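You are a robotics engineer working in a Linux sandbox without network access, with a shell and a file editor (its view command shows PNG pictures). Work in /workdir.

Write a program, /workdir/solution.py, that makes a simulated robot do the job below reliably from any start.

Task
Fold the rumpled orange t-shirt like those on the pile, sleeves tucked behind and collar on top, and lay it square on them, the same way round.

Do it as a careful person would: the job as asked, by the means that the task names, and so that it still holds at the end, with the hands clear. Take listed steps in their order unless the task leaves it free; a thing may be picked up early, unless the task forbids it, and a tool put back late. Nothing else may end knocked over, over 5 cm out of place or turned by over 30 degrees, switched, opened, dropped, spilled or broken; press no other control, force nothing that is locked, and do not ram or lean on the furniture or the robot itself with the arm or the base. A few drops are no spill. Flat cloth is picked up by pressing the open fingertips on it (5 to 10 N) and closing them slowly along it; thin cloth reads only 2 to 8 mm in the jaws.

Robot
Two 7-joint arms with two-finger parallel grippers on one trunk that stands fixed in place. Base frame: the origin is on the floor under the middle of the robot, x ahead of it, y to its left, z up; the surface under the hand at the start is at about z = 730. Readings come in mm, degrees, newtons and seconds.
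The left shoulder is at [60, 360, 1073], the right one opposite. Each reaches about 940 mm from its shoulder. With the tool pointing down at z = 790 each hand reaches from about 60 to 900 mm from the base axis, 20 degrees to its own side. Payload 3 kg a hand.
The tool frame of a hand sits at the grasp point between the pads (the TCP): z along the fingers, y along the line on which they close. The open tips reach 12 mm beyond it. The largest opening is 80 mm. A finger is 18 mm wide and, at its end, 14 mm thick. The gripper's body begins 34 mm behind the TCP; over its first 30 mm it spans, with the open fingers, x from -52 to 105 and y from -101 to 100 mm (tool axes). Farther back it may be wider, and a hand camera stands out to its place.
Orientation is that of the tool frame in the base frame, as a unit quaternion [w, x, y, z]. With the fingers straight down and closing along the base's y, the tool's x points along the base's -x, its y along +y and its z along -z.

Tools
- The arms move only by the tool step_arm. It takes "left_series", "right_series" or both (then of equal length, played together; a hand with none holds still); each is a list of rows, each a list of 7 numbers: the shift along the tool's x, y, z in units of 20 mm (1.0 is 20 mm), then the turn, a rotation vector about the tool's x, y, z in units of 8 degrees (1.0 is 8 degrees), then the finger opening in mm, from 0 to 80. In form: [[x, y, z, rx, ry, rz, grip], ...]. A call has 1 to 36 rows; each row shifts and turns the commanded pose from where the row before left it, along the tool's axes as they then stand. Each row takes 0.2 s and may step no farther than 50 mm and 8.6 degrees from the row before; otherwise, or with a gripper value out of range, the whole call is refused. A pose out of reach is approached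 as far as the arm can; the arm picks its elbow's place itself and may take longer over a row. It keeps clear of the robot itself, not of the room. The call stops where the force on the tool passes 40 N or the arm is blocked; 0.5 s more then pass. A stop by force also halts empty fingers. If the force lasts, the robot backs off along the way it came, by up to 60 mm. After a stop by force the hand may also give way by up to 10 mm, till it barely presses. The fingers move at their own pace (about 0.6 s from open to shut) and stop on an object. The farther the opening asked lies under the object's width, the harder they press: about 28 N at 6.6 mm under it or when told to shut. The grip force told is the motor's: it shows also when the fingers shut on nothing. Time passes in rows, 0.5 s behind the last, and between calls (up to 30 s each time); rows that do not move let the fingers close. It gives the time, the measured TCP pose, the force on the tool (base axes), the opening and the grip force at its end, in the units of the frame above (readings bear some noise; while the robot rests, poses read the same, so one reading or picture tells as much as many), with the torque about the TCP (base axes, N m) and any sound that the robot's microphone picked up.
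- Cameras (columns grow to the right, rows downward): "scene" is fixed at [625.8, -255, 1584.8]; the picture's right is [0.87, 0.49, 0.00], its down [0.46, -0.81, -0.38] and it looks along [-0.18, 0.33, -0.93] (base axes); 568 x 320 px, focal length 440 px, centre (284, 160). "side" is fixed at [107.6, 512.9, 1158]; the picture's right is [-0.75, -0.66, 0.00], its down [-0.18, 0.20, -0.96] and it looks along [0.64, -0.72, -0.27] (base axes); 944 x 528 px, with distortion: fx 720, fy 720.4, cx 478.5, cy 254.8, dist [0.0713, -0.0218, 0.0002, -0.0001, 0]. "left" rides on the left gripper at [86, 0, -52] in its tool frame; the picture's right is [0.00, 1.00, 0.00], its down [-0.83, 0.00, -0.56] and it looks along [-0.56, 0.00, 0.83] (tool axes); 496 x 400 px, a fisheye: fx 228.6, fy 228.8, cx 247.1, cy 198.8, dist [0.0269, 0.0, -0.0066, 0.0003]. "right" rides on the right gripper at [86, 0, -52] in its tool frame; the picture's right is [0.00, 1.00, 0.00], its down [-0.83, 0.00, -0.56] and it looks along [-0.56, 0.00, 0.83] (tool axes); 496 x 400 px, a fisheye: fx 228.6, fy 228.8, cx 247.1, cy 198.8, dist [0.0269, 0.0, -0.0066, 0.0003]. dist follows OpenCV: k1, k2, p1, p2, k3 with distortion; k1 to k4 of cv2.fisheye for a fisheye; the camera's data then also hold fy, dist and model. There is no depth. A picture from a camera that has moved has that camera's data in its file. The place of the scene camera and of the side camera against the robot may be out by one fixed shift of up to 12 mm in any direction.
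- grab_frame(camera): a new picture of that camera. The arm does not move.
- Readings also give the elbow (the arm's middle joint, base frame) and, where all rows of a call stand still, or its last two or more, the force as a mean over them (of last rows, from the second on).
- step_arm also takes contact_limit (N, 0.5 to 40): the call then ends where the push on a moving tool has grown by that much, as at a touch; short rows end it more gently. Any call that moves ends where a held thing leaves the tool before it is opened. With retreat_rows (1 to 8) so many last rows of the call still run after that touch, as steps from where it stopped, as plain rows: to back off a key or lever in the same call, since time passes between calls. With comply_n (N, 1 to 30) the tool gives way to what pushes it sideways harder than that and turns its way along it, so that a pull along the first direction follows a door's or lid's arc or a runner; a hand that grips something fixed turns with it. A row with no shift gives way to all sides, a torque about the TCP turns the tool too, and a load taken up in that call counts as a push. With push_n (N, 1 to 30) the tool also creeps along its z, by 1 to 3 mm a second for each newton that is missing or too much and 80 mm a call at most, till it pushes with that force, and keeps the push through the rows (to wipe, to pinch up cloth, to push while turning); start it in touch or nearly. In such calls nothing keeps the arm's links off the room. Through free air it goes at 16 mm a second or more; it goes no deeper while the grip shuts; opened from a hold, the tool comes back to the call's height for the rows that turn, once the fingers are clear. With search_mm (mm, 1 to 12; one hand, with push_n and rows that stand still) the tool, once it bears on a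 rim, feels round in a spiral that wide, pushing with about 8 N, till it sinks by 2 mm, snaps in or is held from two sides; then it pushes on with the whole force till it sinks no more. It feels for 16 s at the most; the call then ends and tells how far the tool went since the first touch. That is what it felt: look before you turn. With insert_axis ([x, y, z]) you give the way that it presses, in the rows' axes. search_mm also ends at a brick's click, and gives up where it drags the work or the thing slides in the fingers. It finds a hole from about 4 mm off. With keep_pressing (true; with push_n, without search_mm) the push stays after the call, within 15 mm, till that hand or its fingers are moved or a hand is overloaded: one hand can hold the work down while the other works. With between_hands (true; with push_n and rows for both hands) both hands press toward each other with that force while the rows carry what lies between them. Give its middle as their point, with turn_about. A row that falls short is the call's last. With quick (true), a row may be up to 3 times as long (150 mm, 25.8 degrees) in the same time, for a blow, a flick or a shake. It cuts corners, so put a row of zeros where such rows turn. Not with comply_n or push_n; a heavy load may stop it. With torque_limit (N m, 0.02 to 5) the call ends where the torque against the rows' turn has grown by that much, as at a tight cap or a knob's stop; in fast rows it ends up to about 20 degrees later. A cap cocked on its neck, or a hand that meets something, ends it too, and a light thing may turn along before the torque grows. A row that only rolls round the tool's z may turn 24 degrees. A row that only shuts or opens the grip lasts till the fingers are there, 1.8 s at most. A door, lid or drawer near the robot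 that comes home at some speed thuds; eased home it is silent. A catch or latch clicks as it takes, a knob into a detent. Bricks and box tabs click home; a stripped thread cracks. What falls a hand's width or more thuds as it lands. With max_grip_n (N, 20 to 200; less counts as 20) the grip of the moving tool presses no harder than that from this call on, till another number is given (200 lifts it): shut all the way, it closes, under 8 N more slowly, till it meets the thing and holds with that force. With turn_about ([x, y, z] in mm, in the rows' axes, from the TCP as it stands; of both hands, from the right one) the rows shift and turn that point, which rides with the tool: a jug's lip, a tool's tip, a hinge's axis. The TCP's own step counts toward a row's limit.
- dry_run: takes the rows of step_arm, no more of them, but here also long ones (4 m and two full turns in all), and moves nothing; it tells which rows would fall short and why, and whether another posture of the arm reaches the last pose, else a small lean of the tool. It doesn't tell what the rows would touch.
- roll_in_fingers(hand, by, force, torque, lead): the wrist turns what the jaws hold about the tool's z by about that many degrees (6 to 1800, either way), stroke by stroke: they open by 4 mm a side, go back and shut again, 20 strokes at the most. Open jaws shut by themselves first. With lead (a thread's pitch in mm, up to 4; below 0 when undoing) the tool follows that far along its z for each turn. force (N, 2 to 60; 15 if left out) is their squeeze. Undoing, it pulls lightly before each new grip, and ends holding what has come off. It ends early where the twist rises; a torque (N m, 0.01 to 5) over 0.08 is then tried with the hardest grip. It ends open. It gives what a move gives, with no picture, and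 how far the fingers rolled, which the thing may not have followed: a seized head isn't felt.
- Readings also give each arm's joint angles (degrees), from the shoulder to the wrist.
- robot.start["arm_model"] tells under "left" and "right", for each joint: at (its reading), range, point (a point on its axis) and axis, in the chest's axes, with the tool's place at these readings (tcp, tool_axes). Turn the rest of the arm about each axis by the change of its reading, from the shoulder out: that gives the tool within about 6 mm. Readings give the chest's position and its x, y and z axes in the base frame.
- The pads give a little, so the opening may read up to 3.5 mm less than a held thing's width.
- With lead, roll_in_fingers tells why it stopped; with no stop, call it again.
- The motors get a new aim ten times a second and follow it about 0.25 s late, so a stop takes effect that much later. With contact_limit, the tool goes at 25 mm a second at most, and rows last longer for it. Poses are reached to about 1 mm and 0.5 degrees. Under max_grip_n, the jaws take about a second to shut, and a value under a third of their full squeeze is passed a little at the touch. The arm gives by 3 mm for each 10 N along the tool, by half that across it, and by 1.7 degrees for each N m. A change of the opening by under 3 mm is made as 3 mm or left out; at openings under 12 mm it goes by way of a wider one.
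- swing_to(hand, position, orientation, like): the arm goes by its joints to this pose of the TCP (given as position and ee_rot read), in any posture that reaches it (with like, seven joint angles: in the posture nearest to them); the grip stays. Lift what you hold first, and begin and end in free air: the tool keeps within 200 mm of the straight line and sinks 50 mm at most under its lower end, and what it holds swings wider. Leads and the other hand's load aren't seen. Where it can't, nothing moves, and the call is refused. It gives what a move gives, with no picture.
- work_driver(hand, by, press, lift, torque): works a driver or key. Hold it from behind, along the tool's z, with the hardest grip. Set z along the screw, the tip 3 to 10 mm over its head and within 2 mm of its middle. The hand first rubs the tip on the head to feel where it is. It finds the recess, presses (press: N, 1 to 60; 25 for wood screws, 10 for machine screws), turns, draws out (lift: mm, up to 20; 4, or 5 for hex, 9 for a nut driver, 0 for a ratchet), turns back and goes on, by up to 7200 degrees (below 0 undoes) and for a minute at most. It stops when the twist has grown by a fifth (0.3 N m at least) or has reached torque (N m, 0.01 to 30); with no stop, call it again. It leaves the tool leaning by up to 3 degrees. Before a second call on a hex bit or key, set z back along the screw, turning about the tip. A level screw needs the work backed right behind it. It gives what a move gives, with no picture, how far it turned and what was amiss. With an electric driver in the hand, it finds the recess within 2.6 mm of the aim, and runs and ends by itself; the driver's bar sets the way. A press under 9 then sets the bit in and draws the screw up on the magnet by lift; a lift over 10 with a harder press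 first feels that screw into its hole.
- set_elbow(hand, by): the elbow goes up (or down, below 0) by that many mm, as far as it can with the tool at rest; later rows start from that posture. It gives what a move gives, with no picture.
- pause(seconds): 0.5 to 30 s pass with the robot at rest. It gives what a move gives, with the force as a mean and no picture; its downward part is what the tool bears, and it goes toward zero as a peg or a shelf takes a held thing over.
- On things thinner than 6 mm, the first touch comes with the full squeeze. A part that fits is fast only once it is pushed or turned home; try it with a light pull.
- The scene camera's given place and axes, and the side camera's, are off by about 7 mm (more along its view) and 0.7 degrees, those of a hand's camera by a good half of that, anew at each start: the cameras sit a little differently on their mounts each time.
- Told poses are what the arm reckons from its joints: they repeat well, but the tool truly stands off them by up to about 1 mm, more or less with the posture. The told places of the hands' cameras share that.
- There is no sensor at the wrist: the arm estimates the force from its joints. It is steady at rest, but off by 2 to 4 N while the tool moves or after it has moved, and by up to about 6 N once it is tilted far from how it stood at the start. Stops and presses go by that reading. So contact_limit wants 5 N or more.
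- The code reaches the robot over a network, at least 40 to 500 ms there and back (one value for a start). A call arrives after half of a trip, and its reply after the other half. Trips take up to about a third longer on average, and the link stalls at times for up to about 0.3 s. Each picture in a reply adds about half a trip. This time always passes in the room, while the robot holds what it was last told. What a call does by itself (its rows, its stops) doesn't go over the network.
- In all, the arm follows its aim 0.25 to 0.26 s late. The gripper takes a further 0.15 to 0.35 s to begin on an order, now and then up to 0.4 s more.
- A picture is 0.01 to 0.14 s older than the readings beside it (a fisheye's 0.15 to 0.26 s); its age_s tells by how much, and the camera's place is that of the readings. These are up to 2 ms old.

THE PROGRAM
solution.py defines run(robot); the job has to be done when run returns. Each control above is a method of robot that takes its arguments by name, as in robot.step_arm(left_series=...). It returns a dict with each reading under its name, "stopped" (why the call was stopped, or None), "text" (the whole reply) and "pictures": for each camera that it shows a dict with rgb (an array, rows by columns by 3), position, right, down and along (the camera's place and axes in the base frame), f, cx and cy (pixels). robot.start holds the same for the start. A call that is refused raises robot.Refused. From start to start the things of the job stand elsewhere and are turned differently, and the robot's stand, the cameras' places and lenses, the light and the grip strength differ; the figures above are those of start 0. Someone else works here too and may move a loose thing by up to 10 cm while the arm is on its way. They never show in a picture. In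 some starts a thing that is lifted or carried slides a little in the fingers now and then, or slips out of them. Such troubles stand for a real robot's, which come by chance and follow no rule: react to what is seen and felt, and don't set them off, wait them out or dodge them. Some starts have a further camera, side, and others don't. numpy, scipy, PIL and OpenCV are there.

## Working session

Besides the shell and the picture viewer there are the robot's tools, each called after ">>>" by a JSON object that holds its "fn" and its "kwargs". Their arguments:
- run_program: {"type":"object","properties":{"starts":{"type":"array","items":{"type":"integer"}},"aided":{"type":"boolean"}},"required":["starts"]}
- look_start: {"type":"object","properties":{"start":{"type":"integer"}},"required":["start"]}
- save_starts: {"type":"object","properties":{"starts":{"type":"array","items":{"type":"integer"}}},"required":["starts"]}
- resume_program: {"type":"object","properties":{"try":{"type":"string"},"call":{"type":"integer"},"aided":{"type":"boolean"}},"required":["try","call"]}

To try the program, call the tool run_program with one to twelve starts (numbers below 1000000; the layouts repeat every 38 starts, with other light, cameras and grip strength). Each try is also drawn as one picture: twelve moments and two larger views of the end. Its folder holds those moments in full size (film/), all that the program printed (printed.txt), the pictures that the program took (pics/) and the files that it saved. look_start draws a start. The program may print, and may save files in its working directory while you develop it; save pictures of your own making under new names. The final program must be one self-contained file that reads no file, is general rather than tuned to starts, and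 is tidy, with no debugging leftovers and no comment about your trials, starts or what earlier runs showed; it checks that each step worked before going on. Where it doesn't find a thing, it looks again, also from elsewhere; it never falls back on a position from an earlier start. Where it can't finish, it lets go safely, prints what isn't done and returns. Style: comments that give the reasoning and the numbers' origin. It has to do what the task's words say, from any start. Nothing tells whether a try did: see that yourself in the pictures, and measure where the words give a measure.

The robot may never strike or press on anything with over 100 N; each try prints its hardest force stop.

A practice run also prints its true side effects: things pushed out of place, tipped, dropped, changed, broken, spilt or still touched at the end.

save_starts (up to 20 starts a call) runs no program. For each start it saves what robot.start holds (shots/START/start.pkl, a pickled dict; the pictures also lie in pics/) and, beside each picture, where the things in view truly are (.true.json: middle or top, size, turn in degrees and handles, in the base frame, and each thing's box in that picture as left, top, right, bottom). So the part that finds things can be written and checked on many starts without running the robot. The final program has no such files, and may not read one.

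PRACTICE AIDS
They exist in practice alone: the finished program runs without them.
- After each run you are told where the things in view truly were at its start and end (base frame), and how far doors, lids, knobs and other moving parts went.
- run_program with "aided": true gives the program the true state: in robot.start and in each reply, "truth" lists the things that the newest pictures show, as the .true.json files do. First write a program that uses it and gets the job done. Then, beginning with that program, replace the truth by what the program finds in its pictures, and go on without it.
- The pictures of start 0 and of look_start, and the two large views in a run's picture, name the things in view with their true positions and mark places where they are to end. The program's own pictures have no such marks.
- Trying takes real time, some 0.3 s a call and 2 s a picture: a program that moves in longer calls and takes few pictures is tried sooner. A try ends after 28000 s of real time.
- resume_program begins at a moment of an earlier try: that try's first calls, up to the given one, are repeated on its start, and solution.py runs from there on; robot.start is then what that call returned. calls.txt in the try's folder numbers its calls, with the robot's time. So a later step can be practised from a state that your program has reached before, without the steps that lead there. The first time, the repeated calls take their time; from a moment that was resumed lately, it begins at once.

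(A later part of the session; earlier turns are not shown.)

>>> {"fn": "run_program", "kwargs": {"starts": [1,2,3,7,11,13,17,21,25,26,28,30], "aided": true}}

```text
start 1: the program ran to its end; ended at 936 s after 359 calls; force stops 0; side effects: none; picture: runs/018_start1/film.png
truly, at the start (base frame, mm): orange t-shirt middle [646.0, -4.0, 756.0], its own corners (two of the hem, then the upper outer ends) [[600.0, -43.0, 736.0], [611.0, 10.0, 732.0], [665.0, -33.0, 731.0], [600.0, 134.0, 737.0]], the middle of its top edge [672.0, 44.0, 732.0], 20% lying open; folded orange t-shirt middle [703.0, -377.0, 761.0], turned -59.0 degrees; folded orange t-shirt middle [706.0, -384.0, 740.0], turned -62.0 degrees
truly, at the end (base frame, mm): orange t-shirt middle [715.0, -369.0, 784.0], its own corners (two of the hem, then the upper outer ends) [[772.0, -235.0, 775.0], [860.0, -383.0, 781.0], [747.0, -328.0, 776.0], [783.0, -362.0, 783.0]], the middle of its top edge [822.0, -327.0, 777.0], 29% lying open; folded orange t-shirt middle [711.0, -365.0, 761.0], turned -57.0 degrees; folded orange t-shirt middle [713.0, -369.0, 740.0], turned -60.0 degrees
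Setback: the shirt does not come to lie smooth
The shirt lies folded on the pile.

start 2: the program ran to its end; ended at 518 s after 195 calls; force stops 1, the hardest at 40 N; side effects: none; picture: runs/018_start2/film.png
truly, at the start (base frame, mm): orange t-shirt middle [684.0, 121.0, 756.0], its own corners (two of the hem, then the upper outer ends) [[643.0, 77.0, 736.0], [648.0, 130.0, 732.0], [706.0, 94.0, 731.0], [621.0, 253.0, 737.0]], the middle of its top edge [704.0, 172.0, 732.0], 20% lying open; folded orange t-shirt middle [668.0, -204.0, 761.0], turned -118.0 degrees; folded orange t-shirt middle [662.0, -206.0, 740.0], turned -121.0 degrees
truly, at the end (base frame, mm): orange t-shirt middle [637.0, 237.0, 766.0], its own corners (two of the hem, then the upper outer ends) [[699.0, 197.0, 732.0], [663.0, 305.0, 732.0], [622.0, 257.0, 830.0], [613.0, 269.0, 731.0]], the middle of its top edge [543.0, 198.0, 748.0], 17% lying open
Setback: the shirt does not lie open
Setback: the collar does not show on the right
Not done: the shirt does not lie folded on the pile.

start 3: the program ran to its end; ended at 269 s after 110 calls; force stops 2, the hardest at 40 N; side effects: none; picture: runs/018_start3/film.png
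truly, at the start (base frame, mm): orange t-shirt middle [551.0, -83.0, 756.0], its own corners (two of the hem, then the upper outer ends) [[493.0, -95.0, 736.0], [528.0, -54.0, 732.0], [554.0, -117.0, 731.0], [578.0, 61.0, 737.0]], the middle of its top edge [598.0, -53.0, 732.0], 20% lying open; folded orange t-shirt middle [583.0, -421.0, 761.0], turned -72.0 degrees; folded orange t-shirt middle [585.0, -422.0, 740.0], turned -74.0 degrees; wash basket middle [845.0, 360.0, 795.0], turned -90.0 degrees
truly, at the end (base frame, mm): orange t-shirt middle [424.0, -34.0, 740.0], its own corners (two of the hem, then the upper outer ends) [[279.0, -71.0, 733.0], [316.0, 217.0, 736.0], [467.0, -110.0, 739.0], [666.0, -132.0, 731.0]], the middle of its top edge [420.0, -220.0, 732.0], 50% lying open; folded orange t-shirt middle [583.0, -421.0, 761.0], turned -72.0 degrees; folded orange t-shirt middle [585.0, -422.0, 740.0], turned -74.0 degrees
Setback: the shirt does not lie open
Setback: the shirt does not lie open
Not done: the shirt does not lie folded on the pile.

start 7: the program ran to its end; ended at 291 s after 138 calls; force stops 1, the hardest at 40 N; side effects: none; picture: runs/018_start7/film.png
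truly, at the start (base frame, mm): orange t-shirt middle [606.0, -45.0, 756.0], its own corners (two of the hem, then the upper outer ends) [[546.0, -48.0, 736.0], [587.0, -13.0, 732.0], [603.0, -80.0, 731.0], [654.0, 93.0, 737.0]], the middle of its top edge [656.0, -23.0, 732.0], 20% lying open; folded orange t-shirt middle [614.0, -321.0, 761.0], turned -121.0 degrees; folded orange t-shirt middle [609.0, -323.0, 740.0], turned -123.0 degrees
truly, at the end (base frame, mm): orange t-shirt middle [628.0, -315.0, 784.0], its own corners (two of the hem, then the upper outer ends) [[766.0, -260.0, 763.0], [697.0, -453.0, 766.0], [671.0, -312.0, 776.0], [733.0, -331.0, 775.0]], the middle of its top edge [712.0, -397.0, 780.0], 30% lying open; folded orange t-shirt middle [623.0, -307.0, 761.0], turned -110.0 degrees; folded orange t-shirt middle [625.0, -317.0, 740.0], turned -112.0 degrees
The shirt lies folded on the pile.

start 11: the program ran to its end; ended at 213 s after 92 calls; force stops 1, the hardest at 40 N; side effects: none; picture: runs/018_start11/film.png
truly, at the start (base frame, mm): orange t-shirt middle [741.0, 81.0, 756.0], its own corners (two of the hem, then the upper outer ends) [[696.0, 42.0, 736.0], [706.0, 94.0, 732.0], [761.0, 52.0, 731.0], [693.0, 219.0, 737.0]], the middle of its top edge [767.0, 130.0, 732.0], 20% lying open; folded orange t-shirt middle [801.0, -301.0, 761.0], turned -118.0 degrees; folded orange t-shirt middle [795.0, -303.0, 740.0], turned -121.0 degrees
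truly, at the end (base frame, mm): orange t-shirt middle [717.0, 113.0, 768.0], its own corners (two of the hem, then the upper outer ends) [[743.0, 143.0, 748.0], [680.0, -19.0, 732.0], [691.0, 166.0, 731.0], [706.0, 128.0, 813.0]], the middle of its top edge [672.0, 172.0, 738.0], 15% lying open
Setback: the shirt does not lie open
Setback: the collar does not show on the right
Not done: the shirt does not lie folded on the pile.

start 13: the program ran to its end; ended at 245 s after 98 calls; force stops 1, the hardest at 40 N; side effects: none; picture: runs/018_start13/film.png
truly, at the start (base frame, mm): orange t-shirt middle [615.0, -205.0, 756.0], its own corners (two of the hem, then the upper outer ends) [[558.0, -219.0, 736.0], [591.0, -177.0, 732.0], [620.0, -239.0, 731.0], [635.0, -60.0, 737.0]], the middle of its top edge [661.0, -173.0, 732.0], 20% lying open; folded orange t-shirt middle [650.0, -586.0, 761.0], turned -74.0 degrees; folded orange t-shirt middle [652.0, -588.0, 740.0], turned -77.0 degrees
truly, at the end (base frame, mm): orange t-shirt middle [496.0, 24.0, 748.0], its own corners (two of the hem, then the upper outer ends) [[569.0, -62.0, 732.0], [534.0, -229.0, 751.0], [604.0, 92.0, 740.0], [497.0, 198.0, 731.0]], the middle of its top edge [490.0, 168.0, 737.0], 35% lying open; folded orange t-shirt middle [650.0, -586.0, 761.0], turned -74.0 degrees; folded orange t-shirt middle [652.0, -588.0, 740.0], turned -77.0 degrees
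Setback: the shirt does not lie open
Setback: the lowest corner keeps curling under
Not done: the shirt does not lie folded on the pile.

start 17: the program ran to its end; ended at 456 s after 177 calls; force stops 0; side effects: none; picture: runs/018_start17/film.png
truly, at the start (base frame, mm): orange t-shirt middle [437.0, -80.0, 756.0], its own corners (two of the hem, then the upper outer ends) [[379.0, -92.0, 736.0], [413.0, -51.0, 732.0], [441.0, -114.0, 731.0], [463.0, 64.0, 737.0]], the middle of its top edge [484.0, -50.0, 732.0], 20% lying open; folded orange t-shirt middle [405.0, -424.0, 761.0], turned -69.0 degrees; wash basket middle [745.0, 460.0, 795.0], turned -90.0 degrees; folded orange t-shirt middle [407.0, -428.0, 740.0], turned -72.0 degrees
truly, at the end (base frame, mm): orange t-shirt middle [428.0, 58.0, 749.0], its own corners (two of the hem, then the upper outer ends) [[479.0, -40.0, 732.0], [445.0, -161.0, 734.0], [484.0, 161.0, 746.0], [413.0, 243.0, 746.0]], the middle of its top edge [461.0, 99.0, 737.0], 35% lying open; folded orange t-shirt middle [405.0, -424.0, 761.0], turned -69.0 degrees; folded orange t-shirt middle [407.0, -428.0, 740.0], turned -72.0 degrees
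Setback: the shirt does not lie open
Setback: the lowest corner keeps curling under
Not done: the shirt does not lie folded on the pile.

start 21: the program ran to its end; ended at 473 s after 196 calls; force stops 1, the hardest at 40 N; side effects: none; picture: runs/018_start21/film.png
truly, at the start (base frame, mm): orange t-shirt middle [683.0, 47.0, 756.0], its own corners (two of the hem, then the upper outer ends) [[631.0, 19.0, 736.0], [653.0, 68.0, 732.0], [697.0, 15.0, 731.0], [668.0, 193.0, 737.0]], the middle of its top edge [720.0, 90.0, 732.0], 20% lying open; folded orange t-shirt middle [760.0, -403.0, 761.0], turned -74.0 degrees; folded orange t-shirt middle [762.0, -405.0, 740.0], turned -77.0 degrees
truly, at the end (base frame, mm): orange t-shirt middle [756.0, -393.0, 784.0], its own corners (two of the hem, then the upper outer ends) [[843.0, -264.0, 768.0], [885.0, -433.0, 782.0], [823.0, -381.0, 779.0], [820.0, -389.0, 788.0]], the middle of its top edge [867.0, -374.0, 776.0], 30% lying open; folded orange t-shirt middle [758.0, -392.0, 761.0], turned -74.0 degrees; folded orange t-shirt middle [761.0, -390.0, 740.0], turned -76.0 degrees
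Setback: the shirt does not lie open
The shirt lies folded on the pile.

start 25: the program ran to its end; ended at 571 s after 254 calls; force stops 1, the hardest at 40 N; side effects: none; picture: runs/018_start25/film.png
truly, at the start (base frame, mm): orange t-shirt middle [467.0, -2.0, 756.0], its own corners (two of the hem, then the upper outer ends) [[425.0, -45.0, 736.0], [431.0, 9.0, 732.0], [489.0, -28.0, 731.0], [407.0, 132.0, 737.0]], the middle of its top edge [488.0, 50.0, 732.0], 20% lying open; folded orange t-shirt middle [459.0, -276.0, 761.0], turned -118.0 degrees; folded orange t-shirt middle [454.0, -278.0, 740.0], turned -121.0 degrees
truly, at the end (base frame, mm): orange t-shirt middle [428.0, 130.0, 739.0], its own corners (two of the hem, then the upper outer ends) [[492.0, 373.0, 732.0], [407.0, 354.0, 753.0], [434.0, -22.0, 750.0], [609.0, 72.0, 731.0]], the middle of its top edge [385.0, -69.0, 732.0], 69% lying open
Setback: the shirt does not come to lie smooth
Setback: the shirt does not lie open
Not done: the shirt does not lie folded on the pile.

start 26: the program ran to its end; ended at 203 s after 92 calls; force stops 1, the hardest at 40 N; side effects: none; picture: runs/018_start26/film.png
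truly, at the start (base frame, mm): orange t-shirt middle [557.0, 51.0, 756.0], its own corners (two of the hem, then the upper outer ends) [[499.0, 35.0, 736.0], [531.0, 79.0, 732.0], [562.0, 17.0, 731.0], [573.0, 197.0, 737.0]], the middle of its top edge [601.0, 85.0, 732.0], 20% lying open; folded orange t-shirt middle [479.0, -245.0, 761.0], turned -80.0 degrees; folded orange t-shirt middle [481.0, -246.0, 740.0], turned -83.0 degrees
truly, at the end (base frame, mm): orange t-shirt middle [472.0, 154.0, 765.0], its own corners (two of the hem, then the upper outer ends) [[523.0, 85.0, 732.0], [437.0, 101.0, 732.0], [477.0, 169.0, 731.0], [462.0, 162.0, 830.0]], the middle of its top edge [458.0, 200.0, 755.0], 15% lying open
Setback: the shirt does not lie open
Setback: the collar does not show on the right
Not done: the shirt does not lie folded on the pile.

start 28: the program ran to its end; ended at 329 s after 170 calls; force stops 2, the hardest at 40 N; side effects: none; picture: runs/018_start28/film.png
truly, at the start (base frame, mm): orange t-shirt middle [441.0, 58.0, 756.0], its own corners (two of the hem, then the upper outer ends) [[381.0, 55.0, 736.0], [422.0, 90.0, 732.0], [438.0, 23.0, 731.0], [490.0, 195.0, 737.0]], the middle of its top edge [491.0, 80.0, 732.0], 20% lying open; folded orange t-shirt middle [391.0, -209.0, 761.0], turned -102.0 degrees; folded orange t-shirt middle [388.0, -221.0, 740.0], turned -105.0 degrees
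truly, at the end (base frame, mm): orange t-shirt middle [390.0, -220.0, 779.0], its own corners (two of the hem, then the upper outer ends) [[514.0, -125.0, 773.0], [462.0, -322.0, 747.0], [457.0, -320.0, 770.0], [445.0, -234.0, 777.0]], the middle of its top edge [506.0, -223.0, 775.0], 33% lying open; folded orange t-shirt middle [387.0, -202.0, 761.0], turned -99.0 degrees; folded orange t-shirt middle [385.0, -214.0, 740.0], turned -101.0 degrees
The shirt lies folded on the pile.

start 30: the program ran to its end; ended at 297 s after 113 calls; force stops 1, the hardest at 40 N; side effects: none; picture: runs/018_start30/film.png
truly, at the start (base frame, mm): orange t-shirt middle [625.0, 17.0, 756.0], its own corners (two of the hem, then the upper outer ends) [[570.0, -7.0, 736.0], [596.0, 40.0, 732.0], [635.0, -16.0, 731.0], [621.0, 163.0, 737.0]], the middle of its top edge [664.0, 56.0, 732.0], 20% lying open; folded orange t-shirt middle [763.0, -345.0, 761.0], turned -92.0 degrees; folded orange t-shirt middle [760.0, -355.0, 740.0], turned -95.0 degrees
truly, at the end (base frame, mm): orange t-shirt middle [631.0, 66.0, 766.0], its own corners (two of the hem, then the upper outer ends) [[591.0, -17.0, 732.0], [638.0, 58.0, 731.0], [617.0, 100.0, 731.0], [603.0, 78.0, 816.0]], the middle of its top edge [651.0, 127.0, 732.0], 16% lying open
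Setback: the shirt does not lie open
Setback: the collar does not show on the right
Not done: the shirt does not lie folded on the pile.
```

```bash
cd /workdir; for n in 1 2 3 7 11 13 17 21 25 26 28 30; do echo "== $n"; grep -E "^(lie|diagonal|rope|strip|stack|faults|TROUBLE|zigzag|shove trouble)" runs/018_start$n/log.txt | sed "s/array//g; s/np.float64//g; s/'//g" | cut -c1-130; done; python3 dev/sheet.py 018 all 'd03_diag|d04_lie' 6 310 0.48
```

```text
== 1
rope {left: ([564., 380.]), right: ([ 630., -166.])} reach 540 length 550
diagonal 528 136 [704.   9.] ((135.5193055742879), (0.0))
lie 485 83 up True length 405 wedge 126 hem 287 area 120000.0 False
lie 543 94 up False length 467 wedge 98 hem 238 area 127000.0 False
lie 567 89 up True length 491 wedge 101 hem 255 area 137000.0 True
zigzag 186.0 xs 481.0 ys 214
strip [576. 229.] -88.2 length 484 widths [177, 181, 183, 173, 173, 177, 179] widest 98 print [] False
lie 564 92 up False length 498 wedge 98 hem 243 area 132000.0 False
lie 561 92 up True length 490 wedge 103 hem 266 area 144000.0 True
zigzag 186.0 xs 481.0 ys 214
strip [577. 231.] -88.5 length 485 widths [175, 172, 181, 177, 179, 181, 173] widest 98 print [] False
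lie 565 96 up False length 493 wedge 98 hem 243 area 131000.0 False
lie 551 93 up True length 490 wedge 101 hem 270 area 140000.0 True
zigzag 186.0 xs 481.0 ys 214
strip [580. 226.] -88.6 length 484 widths [187, 175, 181, 180, 185, 183, 183] widest 100 print [] False
lie 582 94 up False length 492 wedge 98 hem 246 area 127000.0 False
lie 580 93 up True length 491 wedge 96 hem 270 area 139000.0 True
zigzag 186.0 xs 481.0 ys 214
strip [581. 227.] -87.7 length 480 widths [179, 175, 185, 179, 187, 192, 187] widest 98 print [] False
TROUBLE the shirt does not come to lie smooth [run, work, make_strip]
rope {left: ([610., 336.]), right: ([ 640., -180.])} reach 494 length 517
rope {left: ([652., 330.]), right: ([ 620., -186.])} reach 488 length 517
rope {left: ([600., 336.]), right: ([ 634., -180.])} reach 494 length 517
rope {left: ([612., 376.]), right: ([ 634., -166.])} reach 534 length 542
diagonal 522 139 [709.  10.] ((138.89821649574287), (0.0))
lie 458 78 up False length 466 wedge 100 hem 282 area 125000.0 False
lie 545 87 up True length 499 wedge 95 hem 273 area 136000.0 True
zigzag 186.0 xs 481.0 ys 215
strip [578. 227.] -88.0 length 482 widths [185, 182, 181, 171, 178, 180, 179] widest 97 print [[-0.0, -1.0]] True
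strip [578. 227.] -87.9 length 483 widths [185, 181, 181, 171, 177, 181, 179] widest 98 print [[-0.0, 0.0]] True
stack along -122 119 across -125 110 print [([11.0, -10.0], -0.5)]
faults []
stack along -123 119 across -124 109 print [([10.0, -11.0], -0.7)]
faults []
== 2
rope {left: ([604., 556.]), right: ([614.,  16.])} reach 528 length 540
diagonal 601 137 [684. 202.] ((167.46948936039576), (-35.0))
lie 428 85 up True length 373 wedge 125 hem 265 area 106000.0 False
lie 431 90 up False length 402 wedge 134 hem 230 area 113000.0 False
lie 488 89 up True length 430 wedge 94 hem 298 area 122000.0 False
lie 433 93 up False length 440 wedge 114 hem 251 area 113000.0 False
lie 485 99 up True length 437 wedge 105 hem 254 area 113000.0 False
lie 363 94 up False length 435 wedge 115 hem 243 area 113000.0 False
TROUBLE the shirt does not lie open [run, work, make_strip, look_at_shirt, __init__]
rope {left: ([582., 474.]), right: ([602.,   6.])} reach 448 length 468
rope {left: ([572., 470.]), right: ([612.,   2.])} reach 445 length 470
rope {left: ([582., 470.]), right: ([636.,  10.])} reach 444 length 463
rope {left: ([554., 524.]), right: ([614.,   6.])} reach 500 length 521
diagonal 469 -134 [485. 460.] ((-118.69427444732753), (-35.0))
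TROUBLE the collar does not show on the right [run, work, open_up]
== 3
rope {left: ([424., 314.]), right: ([ 482., -218.])} reach 524 length 535
diagonal 438 130 [524. -49.] ((129.88122517966292), (0.0))
TROUBLE the shirt does not lie open [run, work, make_strip, look_at_shirt, __init__]
rope {left: ([484., 218.]), right: ([ 440., -258.])} reach 428 length 478
rope {left: ([492., 284.]), right: ([ 452., -242.])} reach 494 length 528
rope {left: ([374., 312.]), right: ([ 480., -218.])} reach 529 length 540
diagonal 553 136 [558. -22.] ((136.41802614920766), (0.0))
TROUBLE the shirt does not lie open [run, work, make_strip, look_at_shirt, __init__]
== 7
rope {left: ([532., 414.]), right: ([ 576., -126.])} reach 519 length 542
diagonal 581 134 [655.  54.] ((133.99798257960902), (0.0))
lie 482 80 up True length 432 wedge 96 hem 230 area 113000.0 False
lie 536 86 up False length 491 wedge 96 hem 257 area 126000.0 True
lie 557 90 up True length 503 wedge 95 hem 263 area 139000.0 True
zigzag 178.0 xs 429.0 ys 158
strip [523. 175.] -88.0 length 490 widths [173, 178, 181, 182, 179, 183, 179] widest 93 print [[2.0, 0.0]] True
strip [524. 175.] -88.3 length 490 widths [173, 177, 181, 181, 181, 183, 179] widest 93 print [[1.0, 3.0]] True
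stack along -124 132 across -130 123 print [([16.0, -12.0], -8.3)]
faults []
shove trouble a move fell short: stopped in row 12 (right hand): the force on the tool passed its limit at 40 N (the readings are 
stack along -124 131 across -132 120 print [([14.0, -12.0], -10.0)]
faults []
== 11
rope {left: ([662., 440.]), right: ([658., -94.])} reach 522 length 534
diagonal 371 131 [722.  66.] ((131.2731281379368), (0.0))
TROUBLE the shirt does not lie open [run, work, make_strip, look_at_shirt, __init__]
rope {left: ([604., 396.]), right: ([ 626., -136.])} reach 481 length 532
rope {left: ([568., 426.]), right: ([ 680., -100.])} reach 517 length 538
diagonal 604 -141 [623. 349.] ((-126.31394078989831), (-35.0))
TROUBLE the collar does not show on the right [run, work, open_up]
== 13
rope {left: ([494., 292.]), right: ([ 522., -248.])} reach 522 length 541
diagonal 456 138 [583. -24.] ((137.54402399292553), (0.0))
TROUBLE the shirt does not lie open [run, work, make_strip, look_at_shirt, __init__]
rope {left: ([598., 202.]), right: ([ 516., -272.])} reach 440 length 481
rope {left: ([410., 248.]), right: ([ 524., -254.])} reach 489 length 515
rope {left: ([608., 240.]), right: ([ 528., -244.])} reach 479 length 491
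rope {left: ([458., 230.]), right: ([ 522., -246.])} reach 464 length 480
TROUBLE the lowest corner keeps curling under [run, work, open_up]
== 17
rope {left: ([446., 320.]), right: ([ 452., -222.])} reach 535 length 542
diagonal 661 139 [493. -31.] ((138.51364085202), (0.0))
lie 519 85 up True length 421 wedge 131 hem 253 area 121000.0 False
lie 537 85 up False length 486 wedge 98 hem 252 area 132000.0 True
lie 610 91 up True length 461 wedge 136 hem 244 area 136000.0 False
lie 646 91 up False length 496 wedge 102 hem 254 area 140000.0 True
lie 497 91 up True length 443 wedge 151 hem 264 area 138000.0 False
lie 401 94 up False length 481 wedge 106 hem 209 area 124000.0 False
lie 523 97 up True length 431 wedge 161 hem 212 area 130000.0 False
TROUBLE the shirt does not lie open [run, work, make_strip, look_at_shirt, __init__]
rope {left: ([408., 236.]), right: ([ 464., -214.])} reach 453 length 453
rope {left: ([378., 212.]), right: ([ 474., -228.])} reach 433 length 450
rope {left: ([396., 222.]), right: ([ 440., -244.])} reach 440 length 468
rope {left: ([408., 244.]), right: ([ 452., -226.])} reach 461 length 472
TROUBLE the lowest corner keeps curling under [run, work, open_up]
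== 21
rope {left: ([594., 318.]), right: ([ 622., -228.])} reach 520 length 547
diagonal 574 138 [700. -23.] ((138.31608760881346), (0.0))
TROUBLE the shirt does not lie open [run, work, make_strip, look_at_shirt, __init__]
rope {left: ([532., 296.]), right: ([ 610., -236.])} reach 504 length 538
rope {left: ([486., 280.]), right: ([ 618., -232.])} reach 498 length 529
rope {left: ([644., 306.]), right: ([ 602., -214.])} reach 508 length 522
diagonal 602 129 [699. -52.] ((128.73550299652322), (0.0))
lie 529 87 up True length 482 wedge 101 hem 244 area 126000.0 False
lie 587 90 up False length 488 wedge 98 hem 258 area 135000.0 True
lie 624 92 up True length 489 wedge 96 hem 272 area 141000.0 True
zigzag 178.0 xs 475.0 ys 211
strip [568. 220.] -90.5 length 478 widths [177, 177, 183, 189, 185, 181, 183] widest 94 print [[-6.0, 6.0]] True
strip [568. 219.] -90.3 length 479 widths [175, 177, 183, 189, 185, 181, 183] widest 94 print [[-7.0, 6.0]] True
stack along -127 124 across -130 124 print [([4.0, 3.0], -4.0)]
faults []
stack along -127 125 across -130 121 print [([3.0, -0.0], -2.1)]
faults []
== 25
rope {left: ([412., 476.]), right: ([458., -66.])} reach 528 length 544
diagonal 491 137 [501. 124.] ((137.07737014533996), (0.0))
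lie 429 86 up True length 400 wedge 123 hem 213 area 108000.0 False
lie 497 93 up False length 458 wedge 92 hem 209 area 113000.0 False
lie 518 90 up True length 482 wedge 101 hem 248 area 132000.0 False
lie 588 93 up False length 491 wedge 97 hem 257 area 135000.0 True
lie 545 94 up True length 483 wedge 96 hem 265 area 136000.0 True
zigzag 186.0 xs 340.0 ys 201
strip [433. 212.] -89.6 length 471 widths [177, 183, 187, 189, 185, 187, 187] widest 96 print [[-6.0, 7.0]] False
lie 570 95 up False length 487 wedge 95 hem 243 area 126000.0 False
lie 521 93 up True length 479 wedge 96 hem 266 area 133000.0 False
lie 445 92 up False length 479 wedge 95 hem 260 area 130000.0 False
lie 453 93 up True length 478 wedge 96 hem 257 area 130000.0 False
TROUBLE the shirt does not come to lie smooth [run, work, make_strip]
rope {left: ([394., 442.]), right: ([460., -60.])} reach 495 length 506
rope {left: ([422., 422.]), right: ([466., -72.])} reach 472 length 496
rope {left: ([466., 402.]), right: ([442., -78.])} reach 452 length 481
rope {left: ([406., 462.]), right: ([466., -58.])} reach 513 length 523
diagonal 524 127 [526.  94.] ((127.0940277043332), (0.0))
lie 429 79 up False length 471 wedge 99 hem 282 area 128000.0 False
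TROUBLE the shirt does not lie open [run, work, make_strip, look_at_shirt, __init__]
== 26
rope {left: ([430., 470.]), right: ([468., -80.])} reach 520 length 551
diagonal 589 138 [509. 128.] ((138.01386419339985), (0.0))
lie 367 86 up True length 396 wedge 160 hem 119 area 90000.0 False
TROUBLE the shirt does not lie open [run, work, make_strip, look_at_shirt, __init__]
rope {left: ([392., 472.]), right: ([450., -80.])} reach 526 length 555
diagonal 639 -144 [401. 365.] ((-143.8963742533894), (-5.0))
TROUBLE the collar does not show on the right [run, work, open_up]
== 28
rope {left: ([474., 512.]), right: ([454., -32.])} reach 523 length 544
diagonal 554 137 [472. 150.] ((136.95135548629708), (0.0))
lie 501 84 up True length 367 wedge 120 hem 275 area 107000.0 False
lie 541 94 up False length 440 wedge 114 hem 237 area 122000.0 False
lie 520 88 up True length 494 wedge 93 hem 246 area 126000.0 False
lie 617 92 up False length 495 wedge 97 hem 262 area 139000.0 True
lie 617 92 up True length 498 wedge 96 hem 273 area 142000.0 True
zigzag 178.0 xs 305.0 ys 306
strip [403. 317.] -91.0 length 485 widths [179, 185, 187, 189, 185, 181, 171] widest 96 print [[-2.0, 1.0]] True
shove trouble a move fell short: stopped in row 8 (right hand): the force on the tool passed its limit at 40 N (the readings are f
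strip [404. 317.] -90.9 length 485 widths [179, 185, 187, 187, 183, 181, 173] widest 96 print [[-2.0, 1.0]] True
stack along -124 127 across -159 124 print [([10.0, -5.0], 1.0)]
faults ["it reaches past the piles edges"]
stack along -123 131 across -155 124 print [([12.0, -5.0], 2.6)]
faults ["it reaches past the piles edges"]
== 30
rope {left: ([500., 368.]), right: ([ 566., -166.])} reach 525 length 538
diagonal 563 134 [637.   8.] ((134.18678850913307), (0.0))
TROUBLE the shirt does not lie open [run, work, make_strip, look_at_shirt, __init__]
rope {left: ([610., 318.]), right: ([ 536., -176.])} reach 474 length 500
rope {left: ([516., 260.]), right: ([ 552., -200.])} reach 417 length 461
rope {left: ([520., 330.]), right: ([ 558., -172.])} reach 486 length 503
rope {left: ([446., 314.]), right: ([ 574., -166.])} reach 483 length 497
diagonal 259 -180 [503. 147.] ((-179.56291070705106), (0.0))
TROUBLE the collar does not show on the right [run, work, open_up]
```

View /workdir/view/a.jpg

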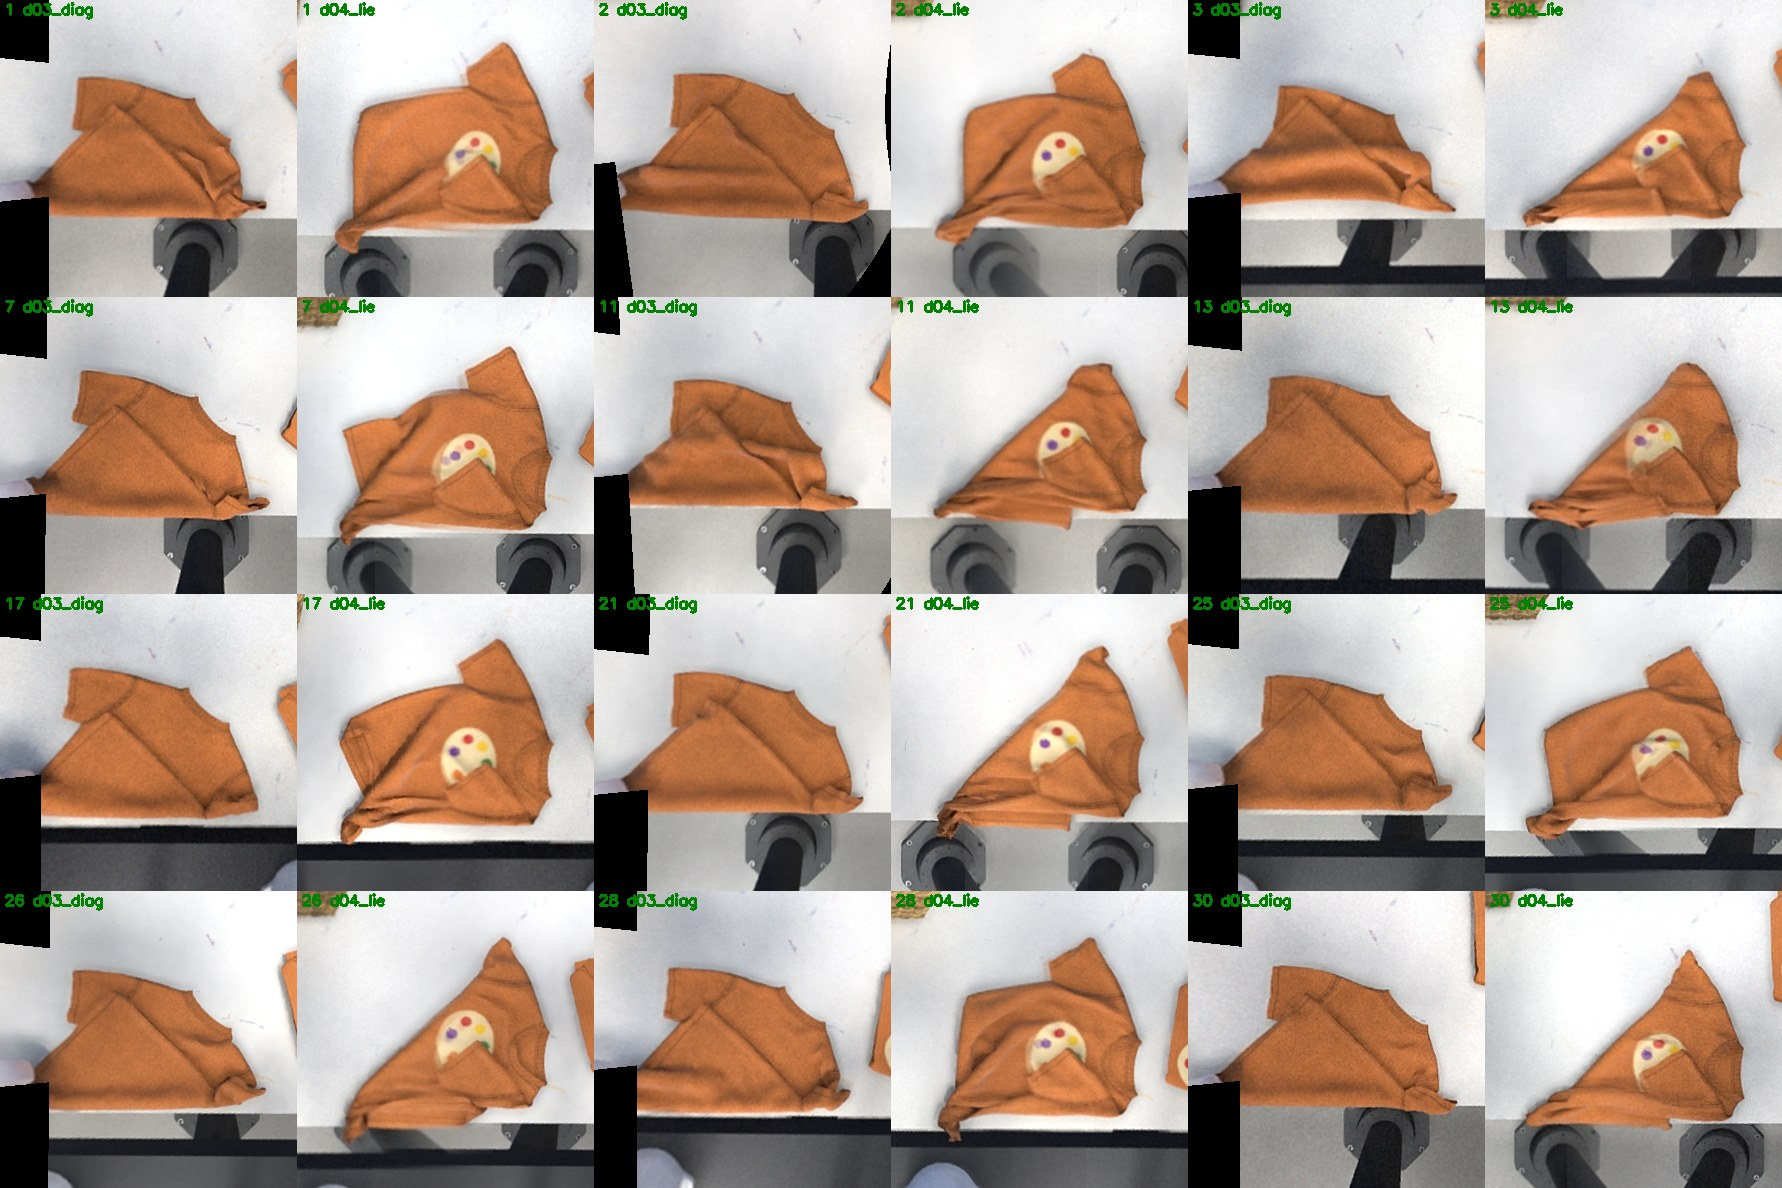

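```bash
cd /workdir && sed -n '/def open_up/,/def long_line/p' dev/c_job_016.py | cut -c1-200; python3 dev/sheet.py 018 1,2,13,17,30 'd(0[5-9]|[1-9].)_(heap|rope)' 5 330 0.5
```

```text
    def open_up(self, cameras):
        arms, T = self.arms, TABLE
        plan, heap = self.shirt_in(cameras, 8)
        rim = outline(heap)
        middle = points_of(heap).mean(0)
        tip = rim[np.argmax((rim - middle)[:, 1] + 0.5 * np.linalg.norm(rim - middle, axis=1))]
        dbg('heap', plan, [tip], masks=[heap])
        tail, d, reach = self.draw_out(tip, tip_direction(heap, tip), middle)
        self.pinch({'right': (tail - 22 * d, wrap(heading(d) + 90, 0, 180))})
        yc, xn = self.yc, self.xn
        yd, half = yc + 20, (reach + 92) / 2
        x0 = min(xn + 380, 890, self.near + 580)
        arms.move({'left': [dict(z=T + 400), dict(x=x0, y=yd + half, yaw=-90)],
                   'right': [dict(z=T + 200, pitch=0), dict(x=x0, y=yd - half, z=T + 400, yaw=0)]}, ease=2, wait=2)
        arms.move({h: [dict(x=x0 - 110, z=T + 335), dict(x=xn + 10, z=T + 70)] for h in HANDS}, ease=2)
        arms.move({'left': [dict(y=yd + half - 15, z=T + 35)], 'right': [dict(z=T + 50)]})
        self.release(['left'], 50)
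        arms.travel({'left': dict(x=max(xn + 170, 450), y=yd + 90, z=T + 400, pitch=-10, grip=80)}, T + 150)
        plan, shirt = self.shirt_in([arms.picture('left')], 6)
        lie = Lie(shirt)
        side = 1 if lie.place(*SLEEVE_TIP)[0] > lie.place(SLEEVE_TIP[0], -SLEEVE_TIP[1])[0] else -1
        shoulder = lie.place(52, 120 * side)
        log('diagonal', round(lie.score), round(lie.angle), shoulder.round(), 'print', area(shirt & plan.cream))
        dbg('diag', plan, [shoulder], polys=[CUT @ turned(lie.angle).T + lie.origin])
        if lie.score < 380:
            raise Trouble("the collar does not show")
        self.pinch({'left': (shoulder, wrap(lie.angle, -90, 180))})
        self.hang_and_lay(reach, 52, right=dict(pitch=30), rise=25)

    def hang_and_lay(self, span, top, right={}, rise=0.0, tilt=0.0):
        arms, T, xn = self.arms, TABLE, self.xn
        drop = 395.0
        y = {'left': self.yc + LENGTH / 2 - top, 'right': self.yc + LENGTH / 2 - top - span}
        x0 = {h: min(xn + 465, self.near + 575, 60 + np.sqrt(890 ** 2 - (y[h] - SHOULDER[h][1]) ** 2)) for h in HANDS}
        dz = {'left': 0.0, 'right': rise}
        more = {'left': {}, 'right': right}
        arms.move({h: [dict(z=T + 130), dict(x=x0[h] - 130, y=y[h], z=T + drop + 20 + dz[h], **{**dict(yaw=-90 * OUT[h], pitch=0), **more[h]}), dict(x=x0[h])] for h in HANDS}, ease=2, wait=3)
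        arms.move({h: [dict(x=x0[h] - 10, z=T + drop + dz[h]), dict(x=xn + 45, z=T + 50 + dz[h] / 2, pitch=more[h].get('pitch', 0) / 2),
                       dict(x=xn + 8 - dz[h] / 2, z=T + 28, roll=np.clip((radius(h, [xn, y[h]]) - 310) / 5, 0, tilt) * OUT[h], pitch=0)] for h in HANDS}, ease=2)
        self.release(HANDS)

    def long_line(self, lie, out_top, out_hem):
```

View /workdir/view/a.jpg

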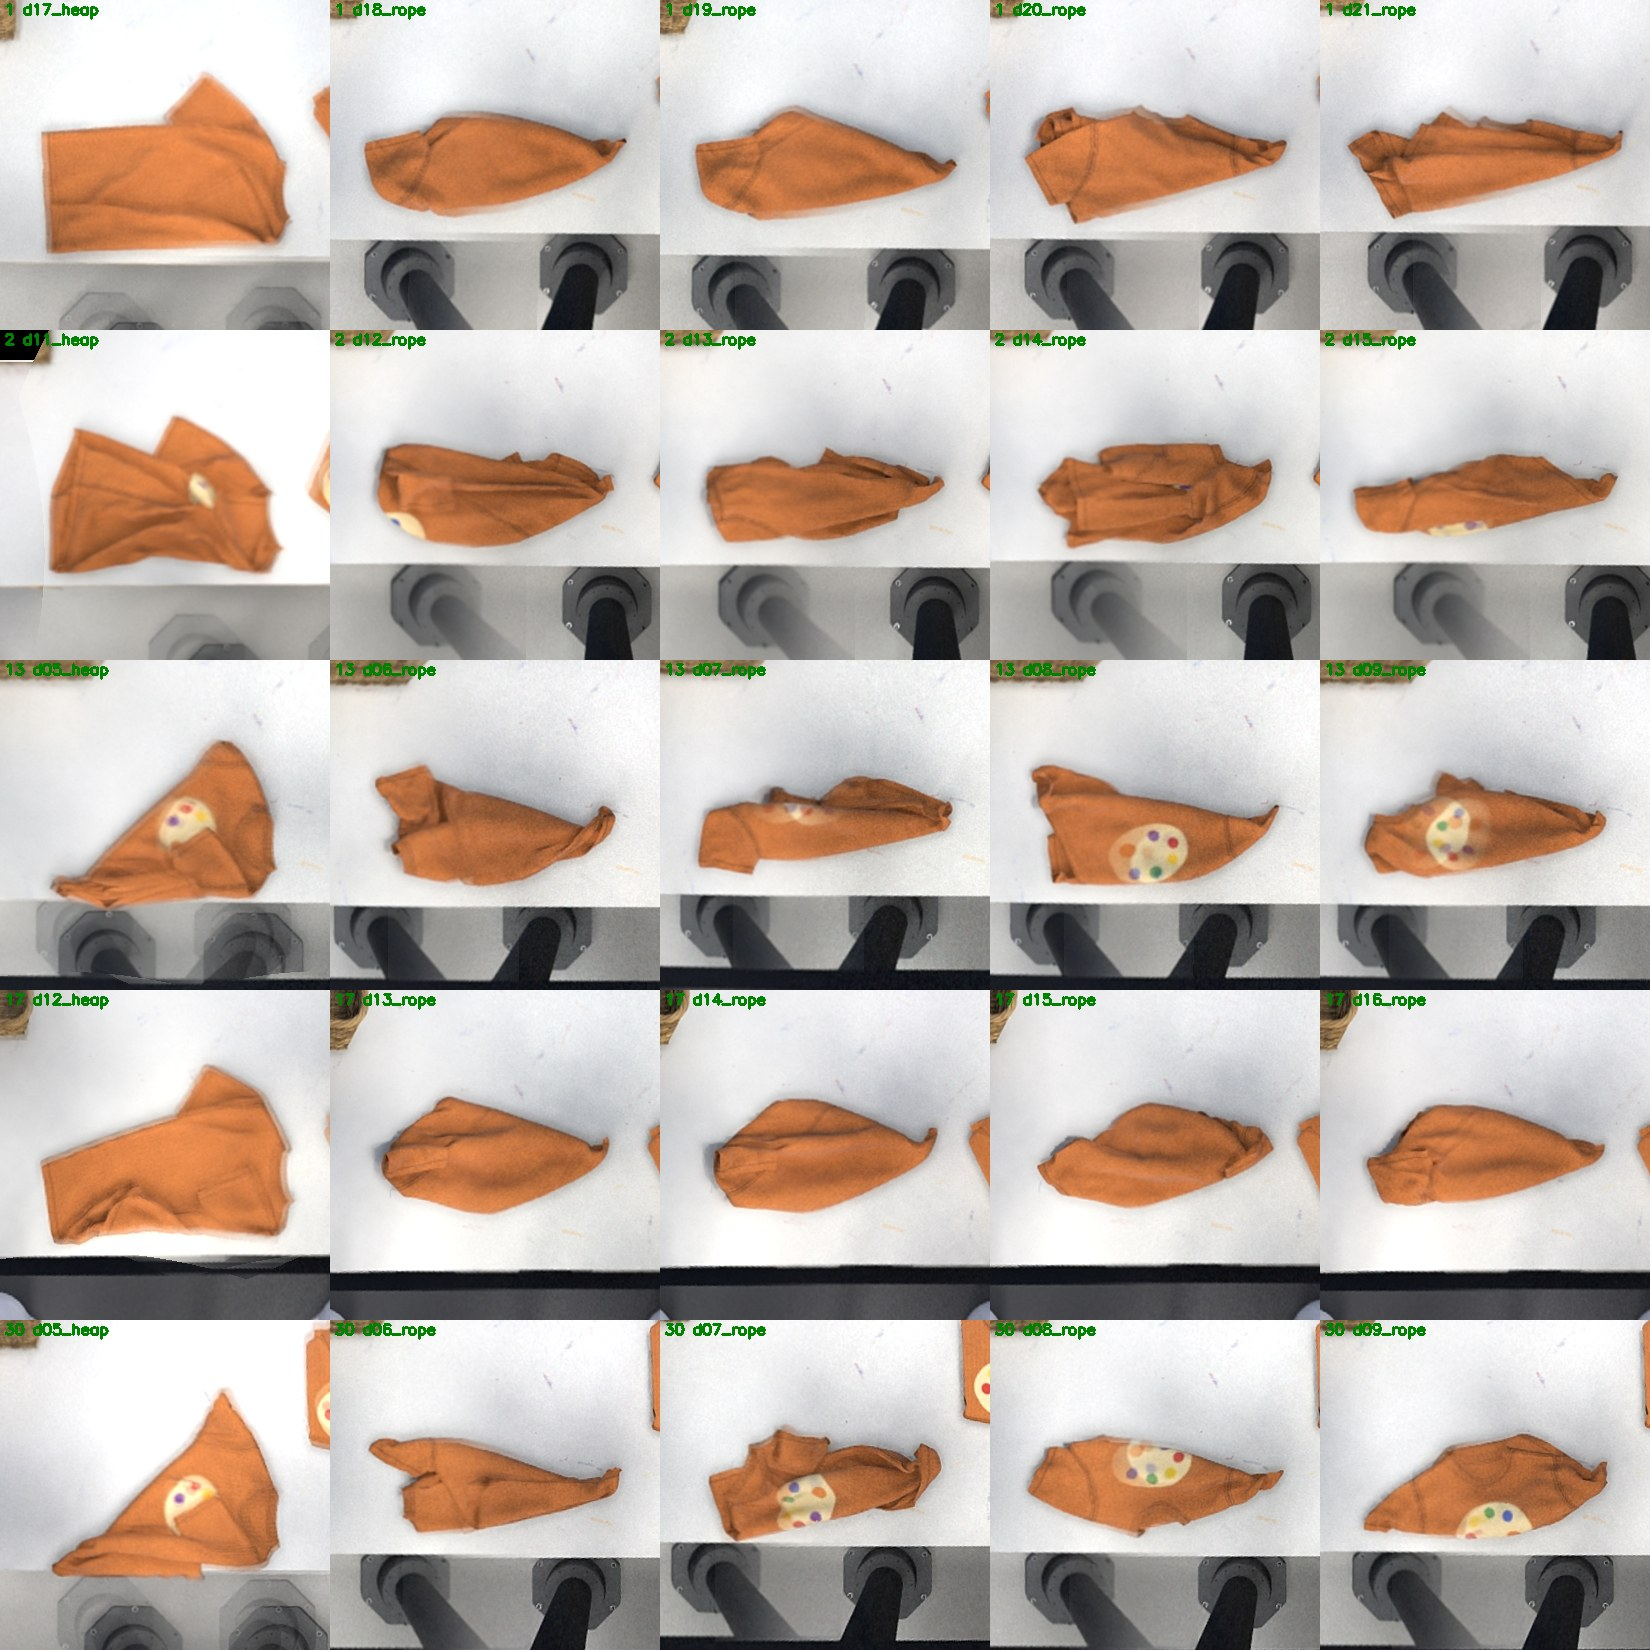

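```bash
cd /workdir && python3 dev/sheet.py 018 2,17,25 'd(0[4-9]|1[01])_(lie|strip)' 6 290 0.52; grep -E "pic left|pinched" runs/018_start17/log.txt | sed -E 's/ corners=[^ ]*//' | cut -c1-170 | sed -n 4,32p
```

```text
pinched {'left': 3.1, 'right': 4.0}
pinched {'right': 3.1}
#37 pic left top_z=768 own_corners=[[419,185,753],[207,205,739],[359,-101,744],[617,-125,731]] lies_open=0.68 neck=[345,-219,732] P[405,-424]21
pinched {'left': 2.2, 'right': 3.3}
#48 pic left top_z=762 own_corners=[[268,207,741],[489,228,732],[610,-140,732],[382,-159,738]] lies_open=0.73 neck=[348,-229,732] P[405,-424]21
pinched {'left': 2.9, 'right': 3.3}
#59 pic left top_z=762 own_corners=[[470,220,752],[287,241,735],[378,-147,742],[609,-105,732]] lies_open=0.75 neck=[349,-218,732] P[405,-424]21
pinched {'left': 2.2, 'right': 3.3}
#70 pic left top_z=768 own_corners=[[272,227,753],[483,264,732],[613,-101,732],[362,-143,736]] lies_open=0.77 neck=[359,-213,732] P[405,-424]21
pinched {'left': 2.2, 'right': 3.1}
#81 pic left top_z=764 own_corners=[[501,214,745],[312,241,734],[369,-138,739],[596,-104,742]] lies_open=0.76 neck=[348,-211,732] P[405,-424]21
pinched {'left': 2.2, 'right': 3.3}
#92 pic left top_z=775 own_corners=[[288,208,737],[397,212,732],[600,-101,732],[371,-149,745]] lies_open=0.68 neck=[360,-219,733] P[405,-424]21
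pinched {'left': 2.0, 'right': 3.7}
#103 pic left top_z=764 own_corners=[[452,226,732],[350,225,736],[370,-148,737],[596,-58,731]] lies_open=0.72 neck=[354,-197,732] P[405,-424]21
pinched {'left': 2.6, 'right': 3.5}
#114 pic left top_z=772 own_corners=[[291,187,737],[309,203,732],[580,-69,732],[373,-149,737]] lies_open=0.61 neck=[365,-208,732] P[405,-424]21
#123 pic left top_z=772 own_corners=[[291,187,737],[309,203,732],[580,-69,732],[373,-149,737]] lies_open=0.61 neck=[365,-208,732] 
pinched {'left': 3.1}
#138 pic left top_z=794 own_corners=[[431,-25,732],[423,-156,732],[437,133,748],[402,234,766]] lies_open=0.38 neck=[401,98,732] 
pinched {'left': 6.2}
#149 pic left top_z=789 own_corners=[[447,-56,732],[421,-175,745],[398,141,750],[393,216,775]] lies_open=0.39 neck=[383,101,732] 
pinched {'left': 7.9}
#160 pic left top_z=792 own_corners=[[392,40,735],[362,142,735],[388,-44,740],[460,-236,742]] lies_open=0.35 neck=[495,-104,733] 
pinched {'left': 3.5}
#172 pic left top_z=791 own_corners=[[479,-40,732],[445,-161,734],[484,161,746],[413,243,746]] lies_open=0.35 neck=[461,99,737] 
```

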